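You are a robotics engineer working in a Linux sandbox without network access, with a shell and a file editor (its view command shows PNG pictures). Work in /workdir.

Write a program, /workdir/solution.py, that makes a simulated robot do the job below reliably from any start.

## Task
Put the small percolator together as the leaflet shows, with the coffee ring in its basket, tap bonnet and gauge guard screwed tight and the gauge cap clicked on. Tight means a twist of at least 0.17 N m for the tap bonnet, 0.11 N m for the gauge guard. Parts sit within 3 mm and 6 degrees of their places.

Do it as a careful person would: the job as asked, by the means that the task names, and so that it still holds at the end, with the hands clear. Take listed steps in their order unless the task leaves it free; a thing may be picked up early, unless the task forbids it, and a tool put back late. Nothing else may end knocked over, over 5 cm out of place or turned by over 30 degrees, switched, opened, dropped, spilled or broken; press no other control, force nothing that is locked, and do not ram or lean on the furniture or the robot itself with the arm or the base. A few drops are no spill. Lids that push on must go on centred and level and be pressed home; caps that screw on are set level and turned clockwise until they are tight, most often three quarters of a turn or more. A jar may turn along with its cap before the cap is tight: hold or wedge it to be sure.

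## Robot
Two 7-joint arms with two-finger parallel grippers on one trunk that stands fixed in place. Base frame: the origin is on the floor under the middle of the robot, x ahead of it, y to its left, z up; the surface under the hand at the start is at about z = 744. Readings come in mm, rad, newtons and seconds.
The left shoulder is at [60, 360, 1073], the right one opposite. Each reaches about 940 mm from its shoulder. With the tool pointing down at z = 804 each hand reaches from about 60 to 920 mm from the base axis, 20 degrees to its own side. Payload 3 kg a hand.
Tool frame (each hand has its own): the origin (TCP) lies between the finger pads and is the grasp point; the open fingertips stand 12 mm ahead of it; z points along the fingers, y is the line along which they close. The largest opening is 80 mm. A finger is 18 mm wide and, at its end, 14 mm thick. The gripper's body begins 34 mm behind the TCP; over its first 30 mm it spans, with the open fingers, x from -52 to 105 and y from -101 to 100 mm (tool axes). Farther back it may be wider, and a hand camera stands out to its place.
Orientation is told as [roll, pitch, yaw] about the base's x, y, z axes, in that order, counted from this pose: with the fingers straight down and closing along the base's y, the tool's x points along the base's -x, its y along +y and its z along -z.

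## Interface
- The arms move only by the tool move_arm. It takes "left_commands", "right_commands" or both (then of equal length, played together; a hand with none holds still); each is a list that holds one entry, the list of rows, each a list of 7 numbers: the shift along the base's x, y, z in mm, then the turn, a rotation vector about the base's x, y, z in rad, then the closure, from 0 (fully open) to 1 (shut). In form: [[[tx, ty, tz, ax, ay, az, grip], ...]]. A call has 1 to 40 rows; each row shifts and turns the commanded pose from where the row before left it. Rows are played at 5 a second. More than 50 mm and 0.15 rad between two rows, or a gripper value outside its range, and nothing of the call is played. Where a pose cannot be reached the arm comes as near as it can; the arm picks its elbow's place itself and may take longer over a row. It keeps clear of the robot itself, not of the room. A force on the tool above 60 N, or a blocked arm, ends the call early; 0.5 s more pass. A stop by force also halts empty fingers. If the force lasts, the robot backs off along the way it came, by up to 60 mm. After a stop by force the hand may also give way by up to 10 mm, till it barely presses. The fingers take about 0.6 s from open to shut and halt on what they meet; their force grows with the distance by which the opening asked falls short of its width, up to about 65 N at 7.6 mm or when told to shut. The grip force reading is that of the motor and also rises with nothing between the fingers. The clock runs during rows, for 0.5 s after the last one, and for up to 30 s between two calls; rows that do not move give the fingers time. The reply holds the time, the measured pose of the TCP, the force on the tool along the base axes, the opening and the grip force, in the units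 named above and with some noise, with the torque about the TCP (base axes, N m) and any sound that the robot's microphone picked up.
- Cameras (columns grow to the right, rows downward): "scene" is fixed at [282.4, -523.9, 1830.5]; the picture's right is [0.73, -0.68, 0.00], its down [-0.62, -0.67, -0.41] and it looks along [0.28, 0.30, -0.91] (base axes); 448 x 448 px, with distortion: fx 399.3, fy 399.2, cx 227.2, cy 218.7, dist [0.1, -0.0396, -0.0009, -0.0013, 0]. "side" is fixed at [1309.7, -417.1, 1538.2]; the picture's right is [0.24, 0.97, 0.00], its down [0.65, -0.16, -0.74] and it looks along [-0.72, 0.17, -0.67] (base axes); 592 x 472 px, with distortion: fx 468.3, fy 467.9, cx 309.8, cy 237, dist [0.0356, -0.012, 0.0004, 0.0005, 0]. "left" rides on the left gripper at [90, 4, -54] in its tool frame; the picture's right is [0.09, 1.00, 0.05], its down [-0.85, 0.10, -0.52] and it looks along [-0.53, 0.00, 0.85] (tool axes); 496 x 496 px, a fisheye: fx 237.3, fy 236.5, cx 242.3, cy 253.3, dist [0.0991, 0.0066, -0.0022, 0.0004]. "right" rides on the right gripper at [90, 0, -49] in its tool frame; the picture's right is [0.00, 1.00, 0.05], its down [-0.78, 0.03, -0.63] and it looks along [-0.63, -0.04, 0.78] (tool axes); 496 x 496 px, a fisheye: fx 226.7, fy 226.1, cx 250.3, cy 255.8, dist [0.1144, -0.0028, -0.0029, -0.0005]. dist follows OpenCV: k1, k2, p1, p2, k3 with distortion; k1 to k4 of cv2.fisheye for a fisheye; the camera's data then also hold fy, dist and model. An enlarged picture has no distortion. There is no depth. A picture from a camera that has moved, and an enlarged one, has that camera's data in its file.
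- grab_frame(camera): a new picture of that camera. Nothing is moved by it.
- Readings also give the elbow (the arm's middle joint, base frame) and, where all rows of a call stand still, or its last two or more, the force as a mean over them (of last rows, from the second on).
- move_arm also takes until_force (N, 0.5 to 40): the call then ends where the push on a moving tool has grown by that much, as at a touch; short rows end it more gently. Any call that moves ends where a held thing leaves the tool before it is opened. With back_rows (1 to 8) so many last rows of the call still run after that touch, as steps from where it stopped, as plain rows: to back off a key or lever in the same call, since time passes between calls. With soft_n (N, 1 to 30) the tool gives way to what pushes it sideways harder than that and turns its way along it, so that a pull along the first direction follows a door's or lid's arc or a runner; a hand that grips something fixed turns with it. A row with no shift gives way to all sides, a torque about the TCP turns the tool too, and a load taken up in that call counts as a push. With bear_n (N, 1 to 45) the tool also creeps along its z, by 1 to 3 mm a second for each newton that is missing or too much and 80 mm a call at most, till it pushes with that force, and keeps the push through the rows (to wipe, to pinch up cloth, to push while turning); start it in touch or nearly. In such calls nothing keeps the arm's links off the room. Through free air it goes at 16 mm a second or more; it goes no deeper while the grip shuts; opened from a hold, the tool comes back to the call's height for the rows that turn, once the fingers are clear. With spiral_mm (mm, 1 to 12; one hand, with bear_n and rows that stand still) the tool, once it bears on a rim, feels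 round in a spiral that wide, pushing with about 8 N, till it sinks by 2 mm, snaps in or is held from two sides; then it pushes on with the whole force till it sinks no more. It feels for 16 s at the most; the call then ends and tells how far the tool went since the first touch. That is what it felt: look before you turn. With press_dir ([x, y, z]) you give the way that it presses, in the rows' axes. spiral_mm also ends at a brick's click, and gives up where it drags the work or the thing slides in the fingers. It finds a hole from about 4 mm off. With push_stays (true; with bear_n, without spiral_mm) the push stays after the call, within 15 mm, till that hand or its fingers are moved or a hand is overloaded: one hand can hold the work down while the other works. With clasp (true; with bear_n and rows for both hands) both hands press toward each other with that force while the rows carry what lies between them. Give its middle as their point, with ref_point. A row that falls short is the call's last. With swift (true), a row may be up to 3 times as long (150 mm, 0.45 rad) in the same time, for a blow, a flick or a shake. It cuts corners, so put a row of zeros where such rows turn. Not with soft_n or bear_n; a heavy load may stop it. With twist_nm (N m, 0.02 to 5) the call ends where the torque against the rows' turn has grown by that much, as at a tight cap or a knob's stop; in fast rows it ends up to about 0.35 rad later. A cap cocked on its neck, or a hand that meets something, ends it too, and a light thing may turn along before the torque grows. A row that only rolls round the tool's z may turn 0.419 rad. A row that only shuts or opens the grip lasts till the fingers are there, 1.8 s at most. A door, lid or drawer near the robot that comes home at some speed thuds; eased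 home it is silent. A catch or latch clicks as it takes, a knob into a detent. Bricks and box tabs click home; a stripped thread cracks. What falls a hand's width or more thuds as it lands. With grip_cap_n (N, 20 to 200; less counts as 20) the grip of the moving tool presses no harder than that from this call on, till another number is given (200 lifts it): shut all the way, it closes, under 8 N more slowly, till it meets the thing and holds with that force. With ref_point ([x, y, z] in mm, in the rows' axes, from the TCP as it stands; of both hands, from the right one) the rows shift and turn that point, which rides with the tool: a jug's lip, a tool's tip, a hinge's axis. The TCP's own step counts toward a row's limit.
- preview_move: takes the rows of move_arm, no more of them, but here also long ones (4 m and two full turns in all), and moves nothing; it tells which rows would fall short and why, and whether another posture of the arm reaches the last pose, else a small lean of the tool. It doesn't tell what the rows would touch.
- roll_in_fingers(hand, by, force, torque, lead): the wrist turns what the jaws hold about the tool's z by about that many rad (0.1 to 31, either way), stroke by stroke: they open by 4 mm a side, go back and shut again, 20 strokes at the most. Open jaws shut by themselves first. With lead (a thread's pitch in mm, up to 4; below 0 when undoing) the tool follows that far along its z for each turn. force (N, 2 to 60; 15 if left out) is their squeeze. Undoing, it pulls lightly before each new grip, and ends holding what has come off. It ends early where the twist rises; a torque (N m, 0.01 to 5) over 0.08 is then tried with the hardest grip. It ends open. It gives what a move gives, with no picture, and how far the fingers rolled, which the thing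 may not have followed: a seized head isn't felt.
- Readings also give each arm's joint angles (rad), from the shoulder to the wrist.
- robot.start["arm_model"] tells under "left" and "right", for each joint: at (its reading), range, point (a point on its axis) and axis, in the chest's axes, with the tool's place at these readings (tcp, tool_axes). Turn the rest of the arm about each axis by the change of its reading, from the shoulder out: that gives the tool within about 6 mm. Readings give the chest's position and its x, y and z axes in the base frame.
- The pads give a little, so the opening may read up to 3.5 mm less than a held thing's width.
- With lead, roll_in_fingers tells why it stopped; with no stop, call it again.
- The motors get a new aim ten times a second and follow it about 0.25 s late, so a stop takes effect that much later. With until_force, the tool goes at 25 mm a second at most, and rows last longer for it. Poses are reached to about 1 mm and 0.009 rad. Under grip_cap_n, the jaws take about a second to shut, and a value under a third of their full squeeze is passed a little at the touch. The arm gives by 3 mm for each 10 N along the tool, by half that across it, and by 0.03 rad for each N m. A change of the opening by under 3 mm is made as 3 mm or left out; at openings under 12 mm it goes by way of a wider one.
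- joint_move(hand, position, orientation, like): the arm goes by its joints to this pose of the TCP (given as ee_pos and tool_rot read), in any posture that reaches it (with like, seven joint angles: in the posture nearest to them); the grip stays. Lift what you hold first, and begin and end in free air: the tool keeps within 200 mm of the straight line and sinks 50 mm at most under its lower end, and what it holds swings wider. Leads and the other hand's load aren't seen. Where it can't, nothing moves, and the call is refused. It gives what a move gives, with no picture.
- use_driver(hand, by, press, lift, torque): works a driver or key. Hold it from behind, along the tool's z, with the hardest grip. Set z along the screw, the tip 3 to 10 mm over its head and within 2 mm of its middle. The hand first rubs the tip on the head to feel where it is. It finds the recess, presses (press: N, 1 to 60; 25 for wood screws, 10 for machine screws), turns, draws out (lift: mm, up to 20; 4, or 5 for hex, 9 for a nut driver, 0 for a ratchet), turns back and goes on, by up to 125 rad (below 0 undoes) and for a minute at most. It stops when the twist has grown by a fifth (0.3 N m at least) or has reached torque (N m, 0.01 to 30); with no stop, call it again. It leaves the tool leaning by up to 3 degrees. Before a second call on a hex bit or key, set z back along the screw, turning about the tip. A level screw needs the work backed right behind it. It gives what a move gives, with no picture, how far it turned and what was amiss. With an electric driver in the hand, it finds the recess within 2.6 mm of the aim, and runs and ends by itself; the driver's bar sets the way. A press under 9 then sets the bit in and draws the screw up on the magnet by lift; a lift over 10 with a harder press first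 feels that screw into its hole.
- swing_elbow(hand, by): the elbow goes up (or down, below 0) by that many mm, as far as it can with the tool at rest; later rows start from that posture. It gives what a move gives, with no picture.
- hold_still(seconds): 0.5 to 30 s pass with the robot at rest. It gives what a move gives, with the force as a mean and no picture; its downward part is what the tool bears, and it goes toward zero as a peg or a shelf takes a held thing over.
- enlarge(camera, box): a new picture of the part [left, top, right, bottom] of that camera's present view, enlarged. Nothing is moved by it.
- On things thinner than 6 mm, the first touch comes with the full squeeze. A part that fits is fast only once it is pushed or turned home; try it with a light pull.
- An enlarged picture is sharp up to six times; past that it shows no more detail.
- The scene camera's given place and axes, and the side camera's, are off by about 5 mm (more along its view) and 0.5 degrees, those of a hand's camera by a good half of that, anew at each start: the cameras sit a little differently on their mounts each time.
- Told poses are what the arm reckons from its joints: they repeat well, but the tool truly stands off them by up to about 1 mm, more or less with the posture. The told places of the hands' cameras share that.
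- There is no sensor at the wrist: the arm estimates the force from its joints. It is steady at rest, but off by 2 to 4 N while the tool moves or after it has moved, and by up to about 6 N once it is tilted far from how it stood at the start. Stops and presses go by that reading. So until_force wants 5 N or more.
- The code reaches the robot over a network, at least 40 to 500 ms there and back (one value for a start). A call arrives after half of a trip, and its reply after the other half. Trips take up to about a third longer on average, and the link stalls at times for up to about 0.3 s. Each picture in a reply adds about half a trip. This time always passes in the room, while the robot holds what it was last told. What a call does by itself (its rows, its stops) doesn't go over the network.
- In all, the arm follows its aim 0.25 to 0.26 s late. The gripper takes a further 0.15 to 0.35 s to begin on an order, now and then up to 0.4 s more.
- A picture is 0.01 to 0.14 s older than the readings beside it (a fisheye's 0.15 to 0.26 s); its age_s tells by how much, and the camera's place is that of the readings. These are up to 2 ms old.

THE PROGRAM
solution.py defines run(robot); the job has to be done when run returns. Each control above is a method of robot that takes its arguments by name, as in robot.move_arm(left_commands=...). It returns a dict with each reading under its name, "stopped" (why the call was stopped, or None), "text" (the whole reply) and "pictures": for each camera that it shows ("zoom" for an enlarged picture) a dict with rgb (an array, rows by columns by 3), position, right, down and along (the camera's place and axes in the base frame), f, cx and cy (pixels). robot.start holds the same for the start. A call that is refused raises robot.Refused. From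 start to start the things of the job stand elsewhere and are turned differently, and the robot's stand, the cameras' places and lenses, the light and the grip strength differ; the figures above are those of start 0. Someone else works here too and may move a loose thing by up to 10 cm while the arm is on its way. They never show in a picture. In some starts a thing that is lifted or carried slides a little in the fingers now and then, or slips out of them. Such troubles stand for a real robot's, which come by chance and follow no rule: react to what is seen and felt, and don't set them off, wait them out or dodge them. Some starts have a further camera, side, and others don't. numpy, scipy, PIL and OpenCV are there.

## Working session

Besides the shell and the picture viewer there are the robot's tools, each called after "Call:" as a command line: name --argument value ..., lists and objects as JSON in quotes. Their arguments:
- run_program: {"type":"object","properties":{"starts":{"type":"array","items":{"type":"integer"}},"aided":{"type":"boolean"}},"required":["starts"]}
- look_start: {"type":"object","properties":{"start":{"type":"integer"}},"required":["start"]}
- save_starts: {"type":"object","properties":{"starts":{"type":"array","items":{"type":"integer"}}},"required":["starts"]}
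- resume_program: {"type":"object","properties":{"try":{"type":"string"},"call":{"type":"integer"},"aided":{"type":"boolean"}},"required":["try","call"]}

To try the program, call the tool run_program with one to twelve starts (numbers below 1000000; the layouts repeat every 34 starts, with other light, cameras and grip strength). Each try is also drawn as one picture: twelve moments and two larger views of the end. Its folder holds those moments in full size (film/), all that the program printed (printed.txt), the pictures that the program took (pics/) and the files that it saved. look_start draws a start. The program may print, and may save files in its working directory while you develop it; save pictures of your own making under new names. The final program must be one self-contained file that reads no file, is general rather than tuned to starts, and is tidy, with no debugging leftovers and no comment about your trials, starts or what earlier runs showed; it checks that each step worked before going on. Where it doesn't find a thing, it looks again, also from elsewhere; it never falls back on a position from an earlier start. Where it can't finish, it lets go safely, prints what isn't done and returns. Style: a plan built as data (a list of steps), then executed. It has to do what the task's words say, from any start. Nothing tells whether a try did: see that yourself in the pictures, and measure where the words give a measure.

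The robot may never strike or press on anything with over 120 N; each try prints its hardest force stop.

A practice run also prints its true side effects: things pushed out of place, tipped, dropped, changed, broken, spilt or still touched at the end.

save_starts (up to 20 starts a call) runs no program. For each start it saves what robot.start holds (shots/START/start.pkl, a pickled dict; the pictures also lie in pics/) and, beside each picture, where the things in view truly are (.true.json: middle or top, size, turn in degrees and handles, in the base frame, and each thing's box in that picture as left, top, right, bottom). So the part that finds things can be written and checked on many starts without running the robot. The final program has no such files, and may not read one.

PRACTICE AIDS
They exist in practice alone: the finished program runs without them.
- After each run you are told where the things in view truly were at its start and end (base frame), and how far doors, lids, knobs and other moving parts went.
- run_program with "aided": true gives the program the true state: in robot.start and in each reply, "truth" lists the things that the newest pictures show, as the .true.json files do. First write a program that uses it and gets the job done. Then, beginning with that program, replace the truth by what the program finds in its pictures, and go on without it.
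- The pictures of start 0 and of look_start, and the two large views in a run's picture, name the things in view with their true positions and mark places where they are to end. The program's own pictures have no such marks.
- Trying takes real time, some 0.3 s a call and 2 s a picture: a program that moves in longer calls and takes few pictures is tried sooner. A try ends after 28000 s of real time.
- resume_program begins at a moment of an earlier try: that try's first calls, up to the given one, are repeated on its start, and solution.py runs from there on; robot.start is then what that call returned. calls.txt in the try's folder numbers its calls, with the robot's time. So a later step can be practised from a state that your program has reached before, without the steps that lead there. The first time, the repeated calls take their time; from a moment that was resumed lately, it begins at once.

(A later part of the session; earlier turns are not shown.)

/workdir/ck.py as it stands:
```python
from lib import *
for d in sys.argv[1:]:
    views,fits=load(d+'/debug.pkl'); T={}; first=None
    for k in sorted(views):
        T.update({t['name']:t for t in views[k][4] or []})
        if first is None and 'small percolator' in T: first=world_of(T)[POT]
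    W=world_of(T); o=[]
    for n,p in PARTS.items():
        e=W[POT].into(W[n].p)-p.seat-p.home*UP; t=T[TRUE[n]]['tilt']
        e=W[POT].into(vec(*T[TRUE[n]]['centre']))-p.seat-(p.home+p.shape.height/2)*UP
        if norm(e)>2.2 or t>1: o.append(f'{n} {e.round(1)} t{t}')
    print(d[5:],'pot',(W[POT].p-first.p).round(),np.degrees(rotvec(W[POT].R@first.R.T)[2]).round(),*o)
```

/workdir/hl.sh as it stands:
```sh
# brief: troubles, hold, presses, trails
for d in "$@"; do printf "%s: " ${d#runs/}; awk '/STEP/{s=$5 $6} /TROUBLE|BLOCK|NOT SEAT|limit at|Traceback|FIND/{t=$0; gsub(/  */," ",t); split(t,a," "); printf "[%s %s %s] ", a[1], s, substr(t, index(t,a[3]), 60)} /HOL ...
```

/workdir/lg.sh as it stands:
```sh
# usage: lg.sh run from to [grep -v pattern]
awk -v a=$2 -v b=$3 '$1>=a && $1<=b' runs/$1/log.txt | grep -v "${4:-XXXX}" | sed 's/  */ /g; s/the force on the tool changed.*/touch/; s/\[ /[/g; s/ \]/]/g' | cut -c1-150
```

Call:
run_program --starts '[104,105,106,107,108,109,110,111,112,113,114,127]' --aided true

```text
start 104: the program ran to its end; ended at 590 s after 362 calls; force stops 0; side effects: none; picture: runs/048_start104/film.png
truly, at the start (base frame, mm): pump stem middle [726.0, 351.0, 814.0], turned -11.0 degrees; stem spring middle [667.0, 313.0, 747.0], turned 69.0 degrees; coffee basket middle [634.0, 459.0, 764.0], turned 100.0 degrees; coffee filter ring middle [657.0, -127.0, 748.0], turned -145.0 degrees; spreader plate middle [577.0, 293.0, 747.0], turned -1.0 degrees; percolator lid middle [779.0, -212.0, 763.0], turned -64.0 degrees; tap seat cup middle [484.0, 444.0, 758.0], turned 75.0 degrees; tap spring middle [657.0, 360.0, 746.0], turned 168.0 degrees; sight tube middle [761.0, -104.0, 803.0], turned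 63.0 degrees; tap bonnet middle [478.0, 372.0, 767.0], turned 90.0 degrees; gauge guard middle [830.0, -77.0, 802.0], turned 168.0 degrees; gauge cap middle [622.0, -253.0, 751.0], turned -85.0 degrees; basket tray middle [605.0, 375.0, 741.0], turned -58.0 degrees; small percolator middle [736.0, 107.0, 848.0], turned -81.0 degrees; lid tray middle [738.0, -185.0, 747.0], turned -85.0 degrees
truly, at the end (base frame, mm): pump stem middle [763.0, 112.0, 872.0], turned -12.0 degrees; stem spring middle [763.0, 113.0, 876.0], turned 73.0 degrees; coffee basket middle [764.0, 113.0, 909.0], turned 99.0 degrees; coffee filter ring middle [764.0, 112.0, 896.0], turned -137.0 degrees; spreader plate middle [764.0, 113.0, 935.0], turned -2.0 degrees; percolator lid middle [763.0, 112.0, 976.0], turned -64.0 degrees; tap seat cup middle [634.0, 92.0, 829.0], turned 90.0 degrees; tap spring middle [634.0, 92.0, 833.0], turned -177.0 degrees; sight tube middle [761.0, -104.0, 803.0], turned 63.0 degrees; tap bonnet middle [634.0, 93.0, 857.0], turned 135.0 degrees; gauge guard middle [830.0, -77.0, 802.0], turned 168.0 degrees; gauge cap middle [622.0, -253.0, 751.0], turned -85.0 degrees
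Stopped: the left arm was held up on its way (None). Not done: screw bonnet, fit gauge guard, screw gauge guard, fit sight tube, fit gauge cap

start 105: the program ran to its end; ended at 910 s after 575 calls; force stops 0; side effects: none; picture: runs/048_start105/film.png
truly, at the start (base frame, mm): pump stem middle [757.0, -78.0, 825.0], turned -53.0 degrees; stem spring middle [772.0, 166.0, 754.0], turned 102.0 degrees; coffee basket middle [764.0, 81.0, 775.0], turned 74.0 degrees; coffee filter ring middle [470.0, -515.0, 759.0], turned -71.0 degrees; spreader plate middle [629.0, -21.0, 758.0], turned -154.0 degrees; percolator lid middle [593.0, -635.0, 774.0], turned 8.0 degrees; tap seat cup middle [721.0, -2.0, 769.0], turned -137.0 degrees; tap spring middle [684.0, -94.0, 757.0], turned 94.0 degrees; sight tube middle [570.0, -493.0, 814.0], turned 68.0 degrees; tap bonnet middle [643.0, 105.0, 767.0], turned -45.0 degrees; gauge guard middle [635.0, -499.0, 813.0], turned 27.0 degrees; gauge cap middle [436.0, -620.0, 762.0], turned 159.0 degrees; small percolator middle [652.0, -276.0, 859.0], turned -140.0 degrees
truly, at the end (base frame, mm): pump stem middle [648.0, -319.0, 883.0], turned -71.0 degrees; stem spring middle [647.0, -319.0, 887.0], turned 86.0 degrees; coffee basket middle [648.0, -319.0, 920.0], turned -47.0 degrees; coffee filter ring middle [649.0, -320.0, 907.0], turned -77.0 degrees; spreader plate middle [649.0, -318.0, 946.0], turned -169.0 degrees; percolator lid middle [647.0, -318.0, 987.0], turned -10.0 degrees; tap seat cup middle [594.0, -201.0, 840.0], turned -164.0 degrees; tap spring middle [594.0, -201.0, 844.0], turned 126.0 degrees; sight tube middle [533.0, -285.0, 900.0], turned 69.0 degrees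; tap bonnet middle [595.0, -200.0, 863.0], turned 103.0 degrees; gauge guard middle [533.0, -286.0, 891.0], turned 4.0 degrees; gauge cap middle [533.0, -286.0, 958.0], turned 159.0 degrees; lid tray middle [553.0, -578.0, 758.0], turned -91.0 degrees
Not quite done: the coffee ring lies 3 mm off its place, out of the fingers' reach.

start 106: the program ran to its end; ended at 1358 s after 690 calls; force stops 0; side effects: none; picture: runs/048_start106/film.png
truly, at the start (base frame, mm): pump stem middle [672.0, 83.0, 828.0], turned 34.0 degrees; stem spring middle [641.0, 52.0, 761.0], turned 168.0 degrees; coffee basket middle [676.0, 194.0, 777.0], turned -53.0 degrees; coffee filter ring middle [588.0, -414.0, 762.0], turned -168.0 degrees; spreader plate middle [558.0, 83.0, 761.0], turned 76.0 degrees; percolator lid middle [739.0, -463.0, 776.0], turned -83.0 degrees; tap seat cup middle [640.0, 304.0, 768.0], turned 22.0 degrees; tap spring middle [776.0, 118.0, 756.0], turned -148.0 degrees; sight tube middle [697.0, -326.0, 816.0], turned -166.0 degrees; tap bonnet middle [562.0, 199.0, 769.0], turned 151.0 degrees; gauge guard middle [753.0, -326.0, 815.0], turned -152.0 degrees; gauge cap middle [622.0, -518.0, 765.0], turned -149.0 degrees; basket tray middle [614.0, 137.0, 755.0], turned -91.0 degrees; small percolator middle [731.0, -143.0, 861.0], turned -32.0 degrees; percolator leaflet middle [929.0, 243.0, 882.0], turned -81.0 degrees; lid tray middle [691.0, -453.0, 761.0], turned -71.0 degrees
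truly, at the end (base frame, mm): pump stem middle [753.0, -131.0, 886.0], turned 30.0 degrees; stem spring middle [752.0, -132.0, 890.0], turned 145.0 degrees; coffee basket middle [753.0, -132.0, 922.0], turned -75.0 degrees; coffee filter ring middle [754.0, -132.0, 910.0], turned 170.0 degrees; spreader plate middle [752.0, -132.0, 949.0], turned 71.0 degrees; percolator lid middle [752.0, -132.0, 990.0], turned -90.0 degrees; tap seat cup middle [669.0, -231.0, 842.0], turned -4.0 degrees; tap spring middle [670.0, -231.0, 846.0], turned -125.0 degrees; sight tube middle [772.0, -249.0, 902.0], turned -166.0 degrees; tap bonnet middle [669.0, -231.0, 866.0], turned 173.0 degrees; gauge guard middle [773.0, -249.0, 894.0], turned -159.0 degrees; gauge cap middle [773.0, -249.0, 960.0], turned -149.0 degrees

start 107: the program ran to its end; ended at 1108 s after 591 calls; force stops 0; side effects: none; picture: runs/048_start107/film.png
truly, at the start (base frame, mm): pump stem middle [678.0, 51.0, 809.0], turned 94.0 degrees; stem spring middle [503.0, 267.0, 742.0], turned -36.0 degrees; coffee basket middle [689.0, 202.0, 759.0], turned -142.0 degrees; coffee filter ring middle [495.0, -335.0, 743.0], turned 62.0 degrees; spreader plate middle [576.0, 109.0, 742.0], turned 118.0 degrees; percolator lid middle [550.0, -474.0, 758.0], turned -40.0 degrees; tap seat cup middle [576.0, 319.0, 750.0], turned -140.0 degrees; tap spring middle [751.0, 127.0, 741.0], turned -129.0 degrees; sight tube middle [614.0, -358.0, 798.0], turned 1.0 degrees; tap bonnet middle [529.0, 240.0, 762.0], turned 129.0 degrees; gauge guard middle [677.0, -369.0, 797.0], turned 144.0 degrees; gauge cap middle [415.0, -443.0, 746.0], turned 103.0 degrees; small percolator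 middle [597.0, -101.0, 843.0], turned -135.0 degrees; basket tray middle [628.0, 153.0, 736.0], turned -91.0 degrees; lid tray middle [546.0, -421.0, 742.0], turned -113.0 degrees
truly, at the end (base frame, mm): pump stem middle [614.0, -120.0, 867.0], turned 90.0 degrees; stem spring middle [613.0, -119.0, 871.0], turned -42.0 degrees; coffee basket middle [614.0, -120.0, 904.0], turned -141.0 degrees; coffee filter ring middle [611.0, -121.0, 891.0], turned 15.0 degrees; spreader plate middle [614.0, -120.0, 930.0], turned 129.0 degrees; percolator lid middle [613.0, -120.0, 971.0], turned -41.0 degrees; tap seat cup middle [521.0, -29.0, 824.0], turned -154.0 degrees; sight tube middle [495.0, -131.0, 884.0], turned 1.0 degrees; tap bonnet middle [521.0, -29.0, 847.0], turned 129.0 degrees; gauge guard middle [495.0, -131.0, 875.0], turned 144.0 degrees; gauge cap middle [495.0, -131.0, 942.0], turned 103.0 degrees

start 108: the program ran to its end; ended at 1063 s after 655 calls; force stops 0; side effects: none; picture: runs/048_start108/film.png
truly, at the start (base frame, mm): pump stem middle [507.0, 113.0, 827.0], turned -102.0 degrees; stem spring middle [589.0, 99.0, 756.0], turned -9.0 degrees; coffee basket middle [489.0, 268.0, 777.0], turned -168.0 degrees; coffee filter ring middle [344.0, -341.0, 761.0], turned -111.0 degrees; spreader plate middle [368.0, 185.0, 760.0], turned 118.0 degrees; percolator lid middle [472.0, -430.0, 776.0], turned -118.0 degrees; tap seat cup middle [607.0, 232.0, 767.0], turned 166.0 degrees; tap spring middle [544.0, 345.0, 755.0], turned -164.0 degrees; sight tube middle [445.0, -294.0, 816.0], turned 22.0 degrees; tap bonnet middle [371.0, 324.0, 769.0], turned 1.0 degrees; gauge guard middle [547.0, -291.0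, 815.0], turned 180.0 degrees; gauge cap middle [302.0, -492.0, 764.0], turned -35.0 degrees; small percolator middle [536.0, -104.0, 861.0], turned -115.0 degrees; basket tray middle [432.0, 212.0, 754.0], turned -100.0 degrees; percolator leaflet middle [792.0, 211.0, 881.0], turned -95.0 degrees
truly, at the end (base frame, mm): pump stem middle [559.0, -114.0, 885.0], turned -104.0 degrees; stem spring middle [559.0, -115.0, 889.0], turned -10.0 degrees; coffee basket middle [559.0, -115.0, 922.0], turned -169.0 degrees; coffee filter ring middle [558.0, -115.0, 909.0], turned -108.0 degrees; spreader plate middle [559.0, -114.0, 948.0], turned 117.0 degrees; percolator lid middle [558.0, -115.0, 989.0], turned -120.0 degrees; tap seat cup middle [442.0, -56.0, 842.0], turned 163.0 degrees; tap spring middle [442.0, -56.0, 846.0], turned 131.0 degrees; sight tube middle [449.0, -161.0, 902.0], turned 22.0 degrees; tap bonnet middle [442.0, -56.0, 865.0], turned -160.0 degrees; gauge guard middle [449.0, -161.0, 893.0], turned 147.0 degrees; gauge cap middle [449.0, -161.0, 960.0], turned -36.0 degrees; lid tray middle [423.0, -403.0, 760.0], turned -96.0 degrees

start 109: the program ran to its end; ended at 985 s after 639 calls; force stops 0; side effects: none; picture: runs/048_start109/film.png
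truly, at the start (base frame, mm): pump stem middle [748.0, -145.0, 823.0], turned -103.0 degrees; stem spring middle [836.0, -59.0, 752.0], turned -8.0 degrees; coffee basket middle [764.0, -1.0, 772.0], turned -95.0 degrees; coffee filter ring middle [591.0, -499.0, 757.0], turned -47.0 degrees; spreader plate middle [615.0, -89.0, 756.0], turned 150.0 degrees; percolator lid middle [611.0, -676.0, 771.0], turned -126.0 degrees; tap seat cup middle [804.0, 108.0, 763.0], turned -15.0 degrees; tap spring middle [557.0, 80.0, 751.0], turned 144.0 degrees; sight tube middle [670.0, -530.0, 811.0], turned -161.0 degrees; tap bonnet middle [666.0, 31.0, 764.0], turned -13.0 degrees; gauge guard middle [744.0, -579.0, 810.0], turned -23.0 degrees; gauge cap middle [478.0, -604.0, 760.0], turned 69.0 degrees; basket tray middle [683.0, -40.0, 750.0], turned -105.0 degrees; small percolator middle [720.0, -358.0, 856.0], turned -61.0 degrees
truly, at the end (base frame, mm): pump stem middle [744.0, -360.0, 881.0], turned -110.0 degrees; stem spring middle [743.0, -361.0, 885.0], turned -19.0 degrees; coffee basket middle [744.0, -360.0, 917.0], turned -103.0 degrees; coffee filter ring middle [744.0, -359.0, 904.0], turned -157.0 degrees; spreader plate middle [744.0, -360.0, 943.0], turned 142.0 degrees; percolator lid middle [743.0, -360.0, 984.0], turned -133.0 degrees; tap seat cup middle [623.0, -408.0, 837.0], turned -14.0 degrees; sight tube middle [705.0, -473.0, 897.0], turned -145.0 degrees; tap bonnet middle [623.0, -408.0, 861.0], turned -127.0 degrees; gauge guard middle [706.0, -473.0, 888.0], turned -24.0 degrees; gauge cap middle [706.0, -473.0, 955.0], turned 39.0 degrees; lid tray middle [606.0, -609.0, 756.0], turned -123.0 degrees

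start 110: the program ran to its end; ended at 890 s after 475 calls; force stops 0; side effects: none; picture: runs/048_start110/film.png
truly, at the start (base frame, mm): pump stem middle [657.0, 132.0, 820.0], turned -48.0 degrees; stem spring middle [605.0, 123.0, 753.0], turned -83.0 degrees; coffee basket middle [595.0, 250.0, 770.0], turned -128.0 degrees; coffee filter ring middle [537.0, -385.0, 754.0], turned -9.0 degrees; spreader plate middle [494.0, 130.0, 753.0], turned 49.0 degrees; percolator lid middle [679.0, -453.0, 769.0], turned 106.0 degrees; tap seat cup middle [473.0, 274.0, 764.0], turned -101.0 degrees; tap spring middle [469.0, 237.0, 752.0], turned -62.0 degrees; sight tube middle [638.0, -337.0, 809.0], turned -89.0 degrees; tap bonnet middle [416.0, 258.0, 773.0], turned -4.0 degrees; gauge guard middle [705.0, -306.0, 808.0], turned -142.0 degrees; gauge cap middle [527.0, -523.0, 757.0], turned 26.0 degrees; small percolator middle [606.0, -97.0, 854.0], turned -46.0 degrees; basket tray middle [548.0, 190.0, 747.0], turned -75.0 degrees; percolator leaflet middle [884.0, 142.0, 874.0], turned -98.0 degrees; lid tray middle [621.0, -420.0, 753.0], turned -81.0 degrees
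truly, at the end (base frame, mm): pump stem middle [626.0, -79.0, 878.0], turned -48.0 degrees; stem spring middle [626.0, -78.0, 882.0], turned -83.0 degrees; coffee basket middle [625.0, -79.0, 915.0], turned -129.0 degrees; coffee filter ring middle [624.0, -77.0, 902.0], turned 1.0 degrees; spreader plate middle [624.0, -79.0, 941.0], turned 49.0 degrees; percolator lid middle [625.0, -79.0, 982.0], turned 106.0 degrees; tap seat cup middle [534.0, -170.0, 841.0], turned -99.0 degrees; tap spring middle [469.0, 237.0, 752.0], turned -62.0 degrees; sight tube middle [638.0, -337.0, 809.0], turned -89.0 degrees; tap bonnet middle [416.0, 258.0, 773.0], turned -4.0 degrees; gauge guard middle [705.0, -306.0, 808.0], turned -142.0 degrees; gauge cap middle [527.0, -523.0, 757.0], turned 26.0 degrees
Not quite done: the coffee ring lies 3 mm off its place, out of the fingers' reach.
Stopped: it did not sit right. Not done: fit seat cup, plumb seat cup, fit tap spring, fit bonnet, screw bonnet, fit gauge guard, screw gauge guard, fit sight tube, fit gauge cap

start 111: the program ran to its end; ended at 148 s after 153 calls; force stops 0; side effects: none; picture: runs/048_start111/film.png
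truly, at the start (base frame, mm): pump stem middle [731.0, -142.0, 813.0], turned -84.0 degrees; stem spring middle [673.0, -162.0, 746.0], turned -134.0 degrees; coffee basket middle [698.0, -6.0, 762.0], turned 90.0 degrees; coffee filter ring middle [507.0, -521.0, 747.0], turned -29.0 degrees; spreader plate middle [590.0, -106.0, 746.0], turned 1.0 degrees; percolator lid middle [563.0, -682.0, 761.0], turned 36.0 degrees; tap seat cup middle [714.0, -93.0, 757.0], turned 5.0 degrees; tap spring middle [745.0, -106.0, 745.0], turned 47.0 degrees; sight tube middle [605.0, -552.0, 801.0], turned -123.0 degrees; tap bonnet middle [568.0, 66.0, 754.0], turned 86.0 degrees; gauge guard middle [657.0, -565.0, 800.0], turned 162.0 degrees; gauge cap middle [410.0, -647.0, 750.0], turned 82.0 degrees; basket tray middle [652.0, -47.0, 740.0], turned -97.0 degrees; small percolator middle [692.0, -357.0, 846.0], turned -73.0 degrees; lid tray middle [546.0, -608.0, 746.0], turned -120.0 degrees
truly, at the end (base frame, mm): pump stem middle [647.0, -208.0, 748.0], turned -49.0 degrees; stem spring middle [672.0, -161.0, 746.0], turned -133.0 degrees; coffee basket middle [698.0, -6.0, 762.0], turned 90.0 degrees; coffee filter ring middle [507.0, -521.0, 747.0], turned -29.0 degrees; spreader plate middle [591.0, -106.0, 746.0], turned 1.0 degrees; percolator lid middle [563.0, -682.0, 761.0], turned 36.0 degrees; tap seat cup middle [714.0, -93.0, 757.0], turned 5.0 degrees; tap spring middle [745.0, -106.0, 745.0], turned 47.0 degrees; sight tube middle [605.0, -552.0, 801.0], turned -123.0 degrees; tap bonnet middle [569.0, 66.0, 754.0], turned 86.0 degrees; gauge guard middle [657.0, -565.0, 800.0], turned 162.0 degrees; gauge cap middle [410.0, -647.0, 750.0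], turned 82.0 degrees; lid tray middle [546.0, -608.0, 746.0], turned -120.0 degrees
Stopped: the pump stem was not found. Not done: fit pump stem, fit stem spring, fit basket, fit coffee ring, fit spreader plate, fit lid, fit seat cup, plumb seat cup, fit tap spring, fit bonnet, screw bonnet, fit gauge guard, screw gauge guard, fit sight tube, fit gauge cap

start 112: the program ran to its end; ended at 914 s after 574 calls; force stops 0; side effects: none; picture: runs/048_start112/film.png
truly, at the start (base frame, mm): pump stem middle [744.0, 17.0, 827.0], turned -106.0 degrees; stem spring middle [584.0, 214.0, 760.0], turned -16.0 degrees; coffee basket middle [768.0, 152.0, 776.0], turned -159.0 degrees; coffee filter ring middle [570.0, -365.0, 761.0], turned -153.0 degrees; spreader plate middle [613.0, 82.0, 760.0], turned -17.0 degrees; percolator lid middle [623.0, -530.0, 775.0], turned 41.0 degrees; tap seat cup middle [493.0, 192.0, 767.0], turned 26.0 degrees; tap spring middle [696.0, 40.0, 759.0], turned 113.0 degrees; sight tube middle [650.0, -366.0, 815.0], turned 47.0 degrees; tap bonnet middle [662.0, 182.0, 768.0], turned -30.0 degrees; gauge guard middle [736.0, -409.0, 814.0], turned -32.0 degrees; gauge cap middle [502.0, -475.0, 764.0], turned 142.0 degrees; small percolator middle [703.0, -178.0, 860.0], turned -99.0 degrees; lid tray middle [606.0, -465.0, 760.0], turned -112.0 degrees; basket tray middle [686.0, 126.0, 754.0], turned -108.0 degrees
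truly, at the end (base frame, mm): pump stem middle [727.0, -184.0, 885.0], turned -105.0 degrees; stem spring middle [727.0, -184.0, 889.0], turned -12.0 degrees; coffee basket middle [727.0, -184.0, 921.0], turned -174.0 degrees; coffee filter ring middle [726.0, -185.0, 909.0], turned 136.0 degrees; spreader plate middle [727.0, -185.0, 948.0], turned -16.0 degrees; percolator lid middle [726.0, -183.0, 989.0], turned 42.0 degrees; tap seat cup middle [598.0, -166.0, 841.0], turned 70.0 degrees; tap spring middle [599.0, -166.0, 845.0], turned 113.0 degrees; sight tube middle [638.0, -263.0, 901.0], turned 48.0 degrees; tap bonnet middle [598.0, -166.0, 865.0], turned -150.0 degrees; gauge guard middle [638.0, -263.0, 893.0], turned -29.0 degrees; gauge cap middle [638.0, -263.0, 959.0], turned 142.0 degrees

start 113: the program ran to its end; ended at 1174 s after 756 calls; force stops 0; side effects: none; picture: runs/048_start113/film.png
truly, at the start (base frame, mm): pump stem middle [785.0, -86.0, 821.0], turned -3.0 degrees; stem spring middle [732.0, -104.0, 754.0], turned 165.0 degrees; coffee basket middle [759.0, 70.0, 771.0], turned 19.0 degrees; coffee filter ring middle [544.0, -497.0, 755.0], turned -165.0 degrees; spreader plate middle [634.0, -24.0, 754.0], turned 173.0 degrees; percolator lid middle [636.0, -641.0, 770.0], turned 3.0 degrees; tap seat cup middle [728.0, -21.0, 765.0], turned 26.0 degrees; tap spring middle [662.0, 82.0, 753.0], turned 41.0 degrees; sight tube middle [641.0, -518.0, 810.0], turned -91.0 degrees; tap bonnet middle [608.0, 77.0, 774.0], turned -102.0 degrees; gauge guard middle [715.0, -498.0, 809.0], turned -2.0 degrees; gauge cap middle [507.0, -620.0, 758.0], turned -45.0 degrees; small percolator middle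 [647.0, -251.0, 855.0], turned -124.0 degrees
truly, at the end (base frame, mm): pump stem middle [655.0, -270.0, 879.0], turned -6.0 degrees; stem spring middle [655.0, -270.0, 883.0], turned 162.0 degrees; coffee basket middle [655.0, -270.0, 915.0], turned 15.0 degrees; coffee filter ring middle [656.0, -271.0, 903.0], turned -168.0 degrees; spreader plate middle [655.0, -270.0, 942.0], turned 169.0 degrees; percolator lid middle [653.0, -271.0, 983.0], turned -8.0 degrees; tap seat cup middle [551.0, -191.0, 835.0], turned 23.0 degrees; tap spring middle [552.0, -191.0, 839.0], turned 110.0 degrees; sight tube middle [538.0, -295.0, 896.0], turned -99.0 degrees; tap bonnet middle [552.0, -190.0, 859.0], turned -121.0 degrees; gauge guard middle [537.0, -295.0, 887.0], turned -1.0 degrees; gauge cap middle [537.0, -295.0, 953.0], turned -44.0 degrees; lid tray middle [605.0, -587.0, 754.0], turned -96.0 degrees
Stopped: it did not sit right. Not done: fit gauge cap

start 114: the program ran to its end; ended at 970 s after 583 calls; force stops 0; side effects: none; picture: runs/048_start114/film.png
truly, at the start (base frame, mm): pump stem middle [686.0, 118.0, 812.0], turned 107.0 degrees; stem spring middle [634.0, 125.0, 745.0], turned 75.0 degrees; coffee basket middle [648.0, 242.0, 761.0], turned 26.0 degrees; coffee filter ring middle [561.0, -398.0, 746.0], turned -83.0 degrees; spreader plate middle [527.0, 159.0, 745.0], turned 109.0 degrees; percolator lid middle [714.0, -453.0, 760.0], turned 81.0 degrees; tap seat cup middle [465.0, 319.0, 756.0], turned 53.0 degrees; tap spring middle [497.0, 318.0, 744.0], turned 85.0 degrees; sight tube middle [663.0, -346.0, 800.0], turned -49.0 degrees; tap bonnet middle [501.0, 260.0, 753.0], turned 26.0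 degrees; gauge guard middle [706.0, -320.0, 799.0], turned -123.0 degrees; gauge cap middle [563.0, -557.0, 749.0], turned -94.0 degrees; basket tray middle [592.0, 198.0, 739.0], turned -87.0 degrees; small percolator middle [704.0, -125.0, 845.0], turned -45.0 degrees; lid tray middle [657.0, -450.0, 745.0], turned -77.0 degrees
truly, at the end (base frame, mm): pump stem middle [762.0, -142.0, 870.0], turned 76.0 degrees; coffee basket middle [762.0, -142.0, 906.0], turned -37.0 degrees; coffee filter ring middle [762.0, -143.0, 894.0], turned -76.0 degrees; spreader plate middle [763.0, -143.0, 933.0], turned 79.0 degrees; percolator lid middle [760.0, -143.0, 973.0], turned 50.0 degrees; tap seat cup middle [635.0, -176.0, 826.0], turned 17.0 degrees; tap spring middle [635.0, -176.0, 830.0], turned 159.0 degrees; sight tube middle [710.0, -250.0, 886.0], turned -49.0 degrees; tap bonnet middle [635.0, -176.0, 850.0], turned 179.0 degrees; gauge guard middle [710.0, -250.0, 877.0], turned -138.0 degrees; gauge cap middle [710.0, -250.0, 944.0], turned -78.0 degrees

start 127: the program ran to its end; ended at 1229 s after 606 calls; force stops 0; side effects: none; picture: runs/048_start127/film.png
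truly, at the start (base frame, mm): pump stem middle [796.0, -68.0, 813.0], turned -119.0 degrees; stem spring middle [869.0, -115.0, 742.0], turned 65.0 degrees; coffee basket middle [792.0, 82.0, 763.0], turned -81.0 degrees; coffee filter ring middle [614.0, -483.0, 747.0], turned 47.0 degrees; spreader plate middle [659.0, 12.0, 746.0], turned -71.0 degrees; percolator lid middle [715.0, -626.0, 762.0], turned 39.0 degrees; tap seat cup middle [706.0, 146.0, 757.0], turned -104.0 degrees; tap spring middle [680.0, 164.0, 745.0], turned -22.0 degrees; sight tube middle [700.0, -501.0, 802.0], turned -66.0 degrees; tap bonnet middle [651.0, 116.0, 766.0], turned 148.0 degrees; gauge guard middle [779.0, -487.0, 801.0], turned 165.0 degrees; gauge cap middle [545.0, -611.0, 750.0], turned -15.0 degrees; basket tray middle [730.0, 37.0, 740.0], turned -104.0 degrees; small percolator middle [753.0, -291.0, 847.0], turned -37.0 degrees
truly, at the end (base frame, mm): pump stem middle [769.0, -270.0, 871.0], turned -121.0 degrees; stem spring middle [769.0, -271.0, 875.0], turned 58.0 degrees; coffee basket middle [769.0, -270.0, 907.0], turned -39.0 degrees; coffee filter ring middle [769.0, -270.0, 895.0], turned 42.0 degrees; spreader plate middle [769.0, -269.0, 934.0], turned -74.0 degrees; percolator lid middle [770.0, -271.0, 975.0], turned 37.0 degrees; tap seat cup middle [685.0, -370.0, 827.0], turned -106.0 degrees; tap spring middle [685.0, -370.0, 831.0], turned -11.0 degrees; sight tube middle [788.0, -387.0, 888.0], turned -65.0 degrees; tap bonnet middle [685.0, -370.0, 851.0], turned 145.0 degrees; gauge guard middle [788.0, -388.0, 879.0], turned -119.0 degrees; gauge cap middle [788.0, -388.0, 945.0], turned -46.0 degrees
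```

```bash
cd /workdir && sh hl.sh runs/048* | cut -c1-700; python3 ck.py runs/048* | cut -c1-45 | tr '\n' ';'
```

```text
048_start104: l18:-1 l27:-1 HOLD right 50.06 s18:2 s27:-1 s27:-1 lean 0.9 [338 bonnet0.17 TROUBLE the hand met something over the bonnet] 
048_start105: l18:2 l27:2 HOLD right 99.12 s18:0 s27:-1 s27:-1 lean 0.4 g18:-0 g27:-2 
048_start106: l18:-1 l27:-1 HOLD left 69.12 s18:14 s27:13 s36:-1 s36:-1 lean 0.6 [375 bonnet BLOCKED 96.13] g18:-0 g27:-1 g36:-2 [669 gaugecap TROUBLE the gauge guard is not where it was] g18:-1 
048_start107: l18:1 l27:1 HOLD right 101.15 s18:14 s27:5 s36:-1 s36:-1 lean 2.3 g18:-1 
048_start108: [115 coffeering TROUBLE the left arm was held up on its way (None)] [118 coffeering TROUBLE the left arm was held up on its way (None)] [174 spreaderplate TROUBLE the spreader plate was not where the hand came down] [175 spreaderplate FIND spreader plate [367.35 184.4 751.86] 180.0] l18:1 l27:1 HOLD right 93.61 s18:7 s27:-0 s27:-0 lean 1.9 g18:-1 
048_start109: l18:-0 l27:-0 twist lean 0.4 g18:-1 g27:-3 
048_start110: l18:-0 l27:-0 HOLD left 106.17 s18:-1 s27:-1 [244 seatcup NOT SEATED] HOLD left 116.9 s18:-1 s27:-1 [272 seatcup NOT SEATED] HOLD left 116.75 s18:-1 s27:-1 [299 seatcup NOT SEATED] HOLD left 115.9 s18:-1 s27:-1 [324 seatcup NOT SEATED] HOLD left 116.35 s18:-1 s27:-1 [348 seatcup NOT SEATED] HOLD left 115.28 s18:-1 s27:-1 [373 seatcup NOT SEATED] HOLD left 115.05 s18:-1 s27:-1 [398 seatcup NOT SEATED] HOLD left 115.14 s18:-0 s27:-0 [423 seatcup NOT SEATED] HOLD left 115.58 s18:-1 s27:-1 [448 seatcup NOT SEATED] HOLD left 114.98 s18:-1 s27:-1 [473 seatcup NOT SEATED] 
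048_start111: [48 pumpstem TROUBLE the right arm was held up on its way (stopped in row] [50 pumpstem FIND pump stem [ 732. -140.9 914.7] 180.0] [63 pumpstem TROUBLE the right arm was held up on its way (stopped in row] [64 pumpstem FIND pump stem [ 728.8 -167.8 1084.7] 180.0] 
048_start112: [47  FIND seat cup [684.87 125.15 747.96] 300] l18:-1 l27:-1 HOLD right 77.74 s18:-0 s27:-0 lean 0.6 g18:-1 
048_start113: l18:2 l27:2 HOLD right 95.0 s18:10 s27:-1 s27:-1 lean 1.1 [454 gaugeguard BLOCKED 89.31] [463 gaugeguard BLOCKED 89.22] g18:0 g27:0 g36:-1 g45:-4 [611 gaugecap NOT SEATED] g18:-0 [627 gaugecap NOT SEATED] g18:-1 [643 gaugecap NOT SEATED] g18:-1 [659 gaugecap NOT SEATED] g18:-0 [675 gaugecap NOT SEATED] g18:-1 [691 gaugecap NOT SEATED] g18:-0 [707 gaugecap NOT SEATED] g18:-0 [723 gaugecap NOT SEATED] g18:-1 [739 gaugecap NOT SEATED] g18:-0 [755 gaugecap NOT SEATED] 
048_start114: [101 basket TROUBLE the left arm was held up on its way (stopped in row ] [103 basket FIND basket [648.4 243. 817.2] 180.0] l18:-1 l27:-1 HOLD left 77.23 s18:-1 s27:-1 lean 1.2 g18:-0 
048_start127: trail(stemspring 0.64/0.72) l18:-1 l27:-1 twist lean 0.7 g18:-1 
048_start104 pot [0. 1. 0.] 0.0 bonnet [ 0.9 ;048_start105 pot [-23. -22.   0.] -16.0 sprea;048_start106 pot [  7. -12.   0.] -8.0 sight ;048_start107 pot [-3.  0.  0.] 0.0 stem sprin;048_start108 pot [-3.  1.  0.] -2.0 seat cup ;048_start109 pot [  0. -15.   0.] -7.0 stem s;048_start110 pot [ 0. -1.  0.] 0.0 coffee rin;048_start111 pot [0. 0. 0.] 0.0 pump stem [  ;048_start112 pot [-3. -2.  0.] 1.0 coffee rin;048_start113 pot [-16.  -4.   0.] -4.0;048_start114 pot [ 37. -37.   0.] -30.0;048_start127 pot [-1. -1.  0.] -3.0 gauge gua;
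```

```bash
cd /workdir && F="refine\|suspect\|examine\|tray\|travel"; sh lg.sh 048_start104 326 345 "$F" | cut -c1-120; echo; sh lg.sh 048_start110 226 272 "$F\| pot p\|off\|plan\|hold\|held \[" | uniq | cut -c1-120; echo; sh lg.sh 048_start113 599 611 "$F" | cut -c1-120; echo;  sh lg.sh 048_start111 40 66 "refine\|suspect\|tray" | cut -c1-130
```

```text
 326 536 held bonnet m 0.48 s 0.96 d [0. 0. 0.] lean 0.7 err [-0.5 -0.7 0.] #160
 326 536 TRUE [0.89 -1.14 94.] tilt 0 yaw 135.0 pot [764.15 112.46 735.] -81.0
 329 540 trails 0.72 bonnet m 0.03 s 0.95 d [1.3 1.7 0.5] lean 1.0 err [0.4 1.4 60.9] #161
 330 540 pot percolator m 0.63 s 0.48 d [-0.1 0.8 -0.1] lean 0.0 err [-1.7 0.4 0.8] #162
 330 540 inspect bonnet m 0.76 s 1.00 d [0.4 -0. -0.3] lean 0.4 err [-0.3 -0.6 -0.] #163
 330 540 off [-0.4 0.08 -0.08] 0.4
 330 540 TRUE [0.89 -1.14 94.] tilt 0 yaw 135.0 pot [764.15 112.46 735.] -81.0
 330 540 STEP screw bonnet 0.17
 337 552 centre bonnet m 0.73 s 1.00 d [0.2 -0.6 0.1] lean 0.0 err [-0.5 -0.6 0.1] #164
 337 552 TRUE [0.89 -1.14 94.] tilt 0 yaw 135.0 pot [764.15 112.46 735.] -81.0
 338 555 TROUBLE the hand met something over the bonnet
 345 565 level 0.39 56 percolator m 0.11 s 1.00 d [0. 0. 0.] lean 0.0 err [-1.2 4.8 0.8] #165

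 227 361 held seat cup m 0.63 s 1.00 d [-0.1 0. 0.] lean 0.4 err [0.3 0.1 -0.2] #127
 228 366 > move_arm stopped in row 18 (right hand): touch
 229 366 held seat cup m 0.66 s 0.74 d [0.1 0. 0.] lean 0.2 err [-0.5 0.1 0.3] #129
 229 366 TRUE [0.33 1.08 86.] tilt 1 yaw -98.0 pot [626.5 -77.2 741.] -46.0
 230 369 HOLD left [-150. 0. 20.] 106.17
 233 380 > move_arm stopped in row 10 (left hand): touch
 236 387 pressed 18 short -0.68 F [-2.6 0.3 17.9] gap 3.8
 237 389 pressed 27 short -0.77 F [-4.2 0.3 27.] gap 3.8
 243 404 trails 0.71 seat cup m 0.05 s 1.00 d [-3. 2.5 -0.7] lean 2.4 err [-4.1 1.8 27.9] #130
 244 404 inspect seat cup m 0.72 s 0.47 d [0.1 0.1 1.9] lean 0.5 err [-1. -1. 0.] #132
 244 404 TRUE [0.33 1.08 77.] tilt 1 yaw -98.0 pot [626.5 -77.2 741.] -46.0
 244 404 NOT SEATED
 253 418 at seat cup m 0.74 s 0.39 d [0.7 0.1 -0.3] lean 0.5 err [-0.1 0. -0.4] #134
 254 422 shut gap 4.2 miss [0.33 0.32 -0.]
 255 423 HOLD left [-120. 0. 0.] 116.9
 258 434 > move_arm stopped in row 14 (left hand): touch
 262 442 pressed 18 short -1.28 F [-1.5 -1.9 18.] gap 3.8
 263 444 pressed 27 short -1.28 F [-1.9 -1.3 27.1] gap 3.8
 269 459 trails 0.75 seat cup m 0.06 s 1.00 d [-3.1 2.8 -0.3] lean 1.7 err [-3.4 3.2 25.4] #135
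 270 459 inspect seat cup m 0.76 s 0.48 d [0. 0.1 3.3] lean 0.1 err [-1. -0.6 0.3] #137
 270 459 TRUE [0.33 1.08 78.] tilt 1 yaw -98.0 pot [626.5 -77.2 741.] -46.0
 272 461 inspect seat cup m 0.80 s 0.56 d [0.4 0.6 3.1] lean 0.5 err [-0.2 0.2 -0.1] #139
 272 461 TRUE [0.33 1.08 78.] tilt 1 yaw -98.0 pot [626.5 -77.2 741.] -46.0
 272 461 NOT SEATED

 599 982 > move_arm stopped in row 21 (right hand): touch
 599 982 lowered to 200.93 floor 197.0 off [0.03 0.31] F [-0.4 0.1 0.7]
 600 982 held gauge cap m 0.83 s 1.00 d [-0.1 0. 0.1] lean 0.2 err [0.6 -0.4 -0.7] #301
 600 982 TRUE [1.29 -1.07 201.] tilt 0 yaw -45.0 pot [656.15 -269.94 742.] -129.0
 601 985 pressed 18 short 0.3 F [-6.2 -1.1 18.] gap 28.8
 602 988 pressed 27 short 0.19 F [-8.9 -1.8 26.5] gap 28.8
 603 990 pressed 36 short -1.21 F [-10. -0.5 35.3] gap 28.8
 604 992 > move_arm None heard: snap
 604 992 pressed 45 short -4.41 F [-13. -3. 45.1] gap 29.5
 608 998 trails 0.82 gauge cap m 0.12 s 1.00 d [-1.6 -4.9 -0.2] lean 1.3 err [-0.5 -1.6 38.] #302
 609 998 onto gauge guard m 0.61 s 0.36 d [3.4 -4.4 0.1] lean 0.5 err [3.6 -0.9 -0.5] #303
 609 998 inspect gauge cap m 0.87 s 1.00 d [-4.3 2.2 -0.7] lean 0.1 err [-0.2 -0.3 0.3] #304
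 609 998 off [4.7 1.06 -0.22] 0.07
 609 998 TRUE [0.84 -0.98 199.] tilt 0 yaw -44.0 pot [654.46 -271.55 742.] -128.0
 611 1000 onto gauge guard m 0.59 s 0.39 d [0.2 -0.3 -0.] lean 0.4 err [3.8 -1.2 -0.6] #305
 611 1000 inspect gauge cap m 0.87 s 1.00 d [-4.5 2.1 -0.6] lean 0.1 err [-0.3 -0.4 0.3] #306
 611 1000 off [4.83 1.24 -0.2] 0.08
 611 1000 TRUE [0.84 -0.98 199.] tilt 0 yaw -44.0 pot [654.46 -271.55 742.] -128.0
 611 1000 NOT SEATED
 611 1000 plan right direct [-15. 0. 0.] [-15. 0. 0.] 0.97

 40 50 travel right [732.43 -143.09 918.92] [15. 0. 0.]
 43 56 plan right direct [15. 0. 0.] [15. 0. -0.] 0.36
 45 60 at pump stem m 0.61 s 0.67 d [-0.4 -0.1 0.4] lean 0.0 err [0.5 0. -0.9] #32
 46 63 shut gap 9.0 miss [-0.71 -0.92 -0.]
 47 63 held pump stem m 0.66 s 0.81 d [0.1 -0.3 0.] lean 0.5 err [0.7 0.2 -0.8] #33
 48 65 > move_arm stopped in row 4 (right hand): the held thing left the tool; the commanded pose is now the measured one
 48 65 TROUBLE the right arm was held up on its way (stopped in row 4 (right hand): the held thing left the tool; the commanded po
 50 67 FIND pump stem [732. -140.9 914.7] 180.0
 50 67 travel right [812.51 -183.46 969.48] [-30. 0. 0.]
 53 70 examine pump stem m 0.67 s 1.00 d [0. 0.6 -0.5] lean 0.0 err [-0.8 1.1 -0.1] #34
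 53 70 plan right direct [-45. 0. 0.] [-45. 0. -0.] 3.31
 54 73 travel right [729.23 -141.91 919.94] [-45. 0. 0.]
 57 75 plan right direct [-45. 0. 0.] [-45. 0. -0.] 0.36
 59 79 at pump stem m 0.65 s 0.82 d [0.4 -0. -0.4] lean 0.0 err [0. 0.5 -1.1] #37
 60 82 shut gap 9.0 miss [-0.53 0.36 -0.]
 61 82 held pump stem m 0.63 s 0.81 d [0.7 0.1 0.3] lean 0.3 err [-0.4 -0.4 -0.7] #38
 62 84 travel right [718.18 -348.16 1003.6] [-45. 0. -0.]
 63 85 > move_arm stopped in row 5 (right hand): the held thing left the tool; the commanded pose is now the measured one heard: t
 63 85 TROUBLE the right arm was held up on its way (stopped in row 5 (right hand): the held thing left the tool; the commanded po
 64 86 FIND pump stem [728.8 -167.8 1084.7] 180.0
 64 86 travel right [809.31 -210.36 969.48] [-30. 0. 0.]
```

```bash
cd /workdir && sh lg.sh 048_start104 331 370 "refine" | cut -c1-130; sed -n 331,350p runs/048_start104/calls.txt | tr '\n' ';'; echo; for r in 114 105; do awk '/STEP/{printf "\n%s %s %s: ", $4,$5,$6} /TRUE/{match($0,/pot \[.*/); t=substr($0,RSTART+5); gsub(/[\]\[]/,"",t); split(t,a," "); s=sprintf("(%.0f %.0f %.0f)",a[1],a[2],a[4]); if (s!=o) printf "%s", s; o=s} /stroke/{printf " s%s/%s:%s", $4,$6,$NF}' runs/048_start$r/log.txt | grep "screw"; done; sed -n 52,61p dev/c_things.py; sed -n 75,84p dev/c_things.py
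```

```text
 331 544 travel left [632.3 91.14 923.78] [50. 0. 28.]
 337 552 centre bonnet m 0.73 s 1.00 d [0.2 -0.6 0.1] lean 0.0 err [-0.5 -0.6 0.1] #164
 337 552 TRUE [0.89 -1.14 94.] tilt 0 yaw 135.0 pot [764.15 112.46 735.] -81.0
 338 555 TROUBLE the hand met something over the bonnet
 339 557 travel left [783.16 193.51 1101.23] [75. 0. 0.]
 345 565 level 0.39 56 percolator m 0.11 s 1.00 d [0. 0. 0.] lean 0.0 err [-1.2 4.8 0.8] #165
 345 565 travel left [693.81 -4.92 1101.23] [60. 0. 0.]
 362 590 END
331 543.5 s move_arm;332 544.9 s swing_elbow;333 546.5 s move_arm;334 547.7 s swing_elbow;335 549.2 s move_arm;336 551.9 s move_arm;337 552.4 s enlarge;338 555.3 s move_arm;339 556.9 s move_arm;340 558.1 s swing_elbow;341 559.9 s move_arm;342 561.7 s swing_elbow;343 563.2 s move_arm;344 564.6 s move_arm;345 565.1 s enlarge;346 566.9 s swing_elbow;347 568.5 s move_arm;348 569.5 s swing_elbow;349 570.6 s move_arm;350 571.8 s swing_elbow;
screw bonnet 0.17:  s80/0:-0.02 s80/0:0.04 s80/0:-0.09 s80/0:0.01(724 -106 -45) s80/0:-0.09 s80/0:-0.03 s80/0:-0.15(723 -106 -45) s80/0:0.02 s80/0:-0.05 s80/0:0.08(724 -106 -46) s80/0:-0.05 s80/0:0.01 s80/0:-0.04 s15/28:0.05(722 -106 -46) s15/28:0.15(723 -108 -47) s7/34:0.17(722 -108 -47) s7/40:0.24(731 -118 -54) s7/46:0.23(738 -130 -61)
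screw gauge guard:  s75/0:-0.01 s75/0:0.09 s75/0:-0.02 s75/0:-0.01(738 -131 -61) s75/0:-0.02 s75/0:0.05 s75/0:-0.01 s75/0:-0.05 s75/0:-0.03 s75/0:0.02(738 -132 -61) s75/0:-0.02 s75/0:0.04 s75/0:-0.01(738 -134 -62) s75/0:-0.02 s15/28:0.03 s15/28:0.2 s7/34:0.12(751 -137 -69) s7/40:0.23(762 -142 -75)
screw bonnet 0.17:  s80/0:0.0(670 -298 -141) s80/0:0.01(670 -298 -140) s80/0:-0.06 s80/0:0.06(669 -299 -140) s80/0:0.17 s7/34:-0.01(670 -299 -139) s80/0:0.01(669 -299 -139) s80/0:-0.01 s80/0:0.06 s80/0:-0.07(669 -298 -139) s80/0:0.06 s80/0:-0.02 s80/0:-0.02(668 -299 -139) s80/0:0.05 s15/34:0.17 s7/40:0.21 s7/46:0.44(665 -301 -142) s7/46:0.24(653 -309 -149)
screw gauge guard:  s80/0:-0.02(653 -309 -149) s80/0:0.0 s80/0:-0.02 s80/0:0.06 s80/0:-0.01 s80/0:-0.04 s80/0:-0.01(652 -309 -149) s80/0:-0.02 s80/0:-0.02 s80/0:-0.02(650 -310 -150) s80/0:0.0 s80/0:-0.01 s80/0:-0.01 s15/28:-0.01 s15/28:0.0 s15/28:0.48(650 -311 -151) s7/28:0.43(648 -320 -156)
POT_BODY, POT_FITTINGS = Shape(Lathe(BODY), rough=0.6), Shape(Blank(BODY), *FITTINGS)
SHAPES = {
    POT: Shape(Lathe(BODY), *FITTINGS, rough=0.3),
    "basket tray": tray(holder(90, -85, 20.4, 10.3), holder(-50, 100, 10.2, 10)),
    "lid tray": tray(holder(99.5, 99.5, 12.1, 24), holder(29.5, 99.5, 7.6, 24)),
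    "leaflet": leaflet(),
    "pump stem": Shape(
        Lathe([(0, 0), (19.4, 0), (19.4, 1.3), (5, 7), (5, 68.6), (9, 68.6), (9, 71), (5, 71), (5, 148.3),
               (3.6, 149.7), (0, 149.7)]), lying=[(95, 0)]),
    "stem spring": spring(7.93, 15.8, 0.9, "grey"),
    "tap spring": spring(6.62, 13.8, 0.8, "gold"),
    "bonnet": Shape(
        Lathe([(0, 21), (13.5, 21), (13.5, 0), (17.6, 0), (17.6, 9), (17, 9), (17, 24.7), (13, 28.8), (0, 28.8)]),
        Block((-9.5, -3.7, 28.8), (9.5, 3.7, 54.8), sharp="xyz"),
        spots=[("red", circle(2, 47)), ("black", circle(13, 13))], lying=[(92, 0), (103, 90)], spins=5),
    "gauge guard": Shape(
        Lathe([(7.8, 0), (10.85, 0), (10.85, 124.6), (8.7, 124.6), (7.8, 123.6)]),
        spots=[("black", circle(8, 113))], lying=FLAT),
    "sight tube": Shape(
        Lathe([(0, 0), (6.5, 0), (6.5, 125.3), (5.7, 126.6), (0, 126.6)]), spots=[("grey", circle(3, 123))], lying=FLAT),
```

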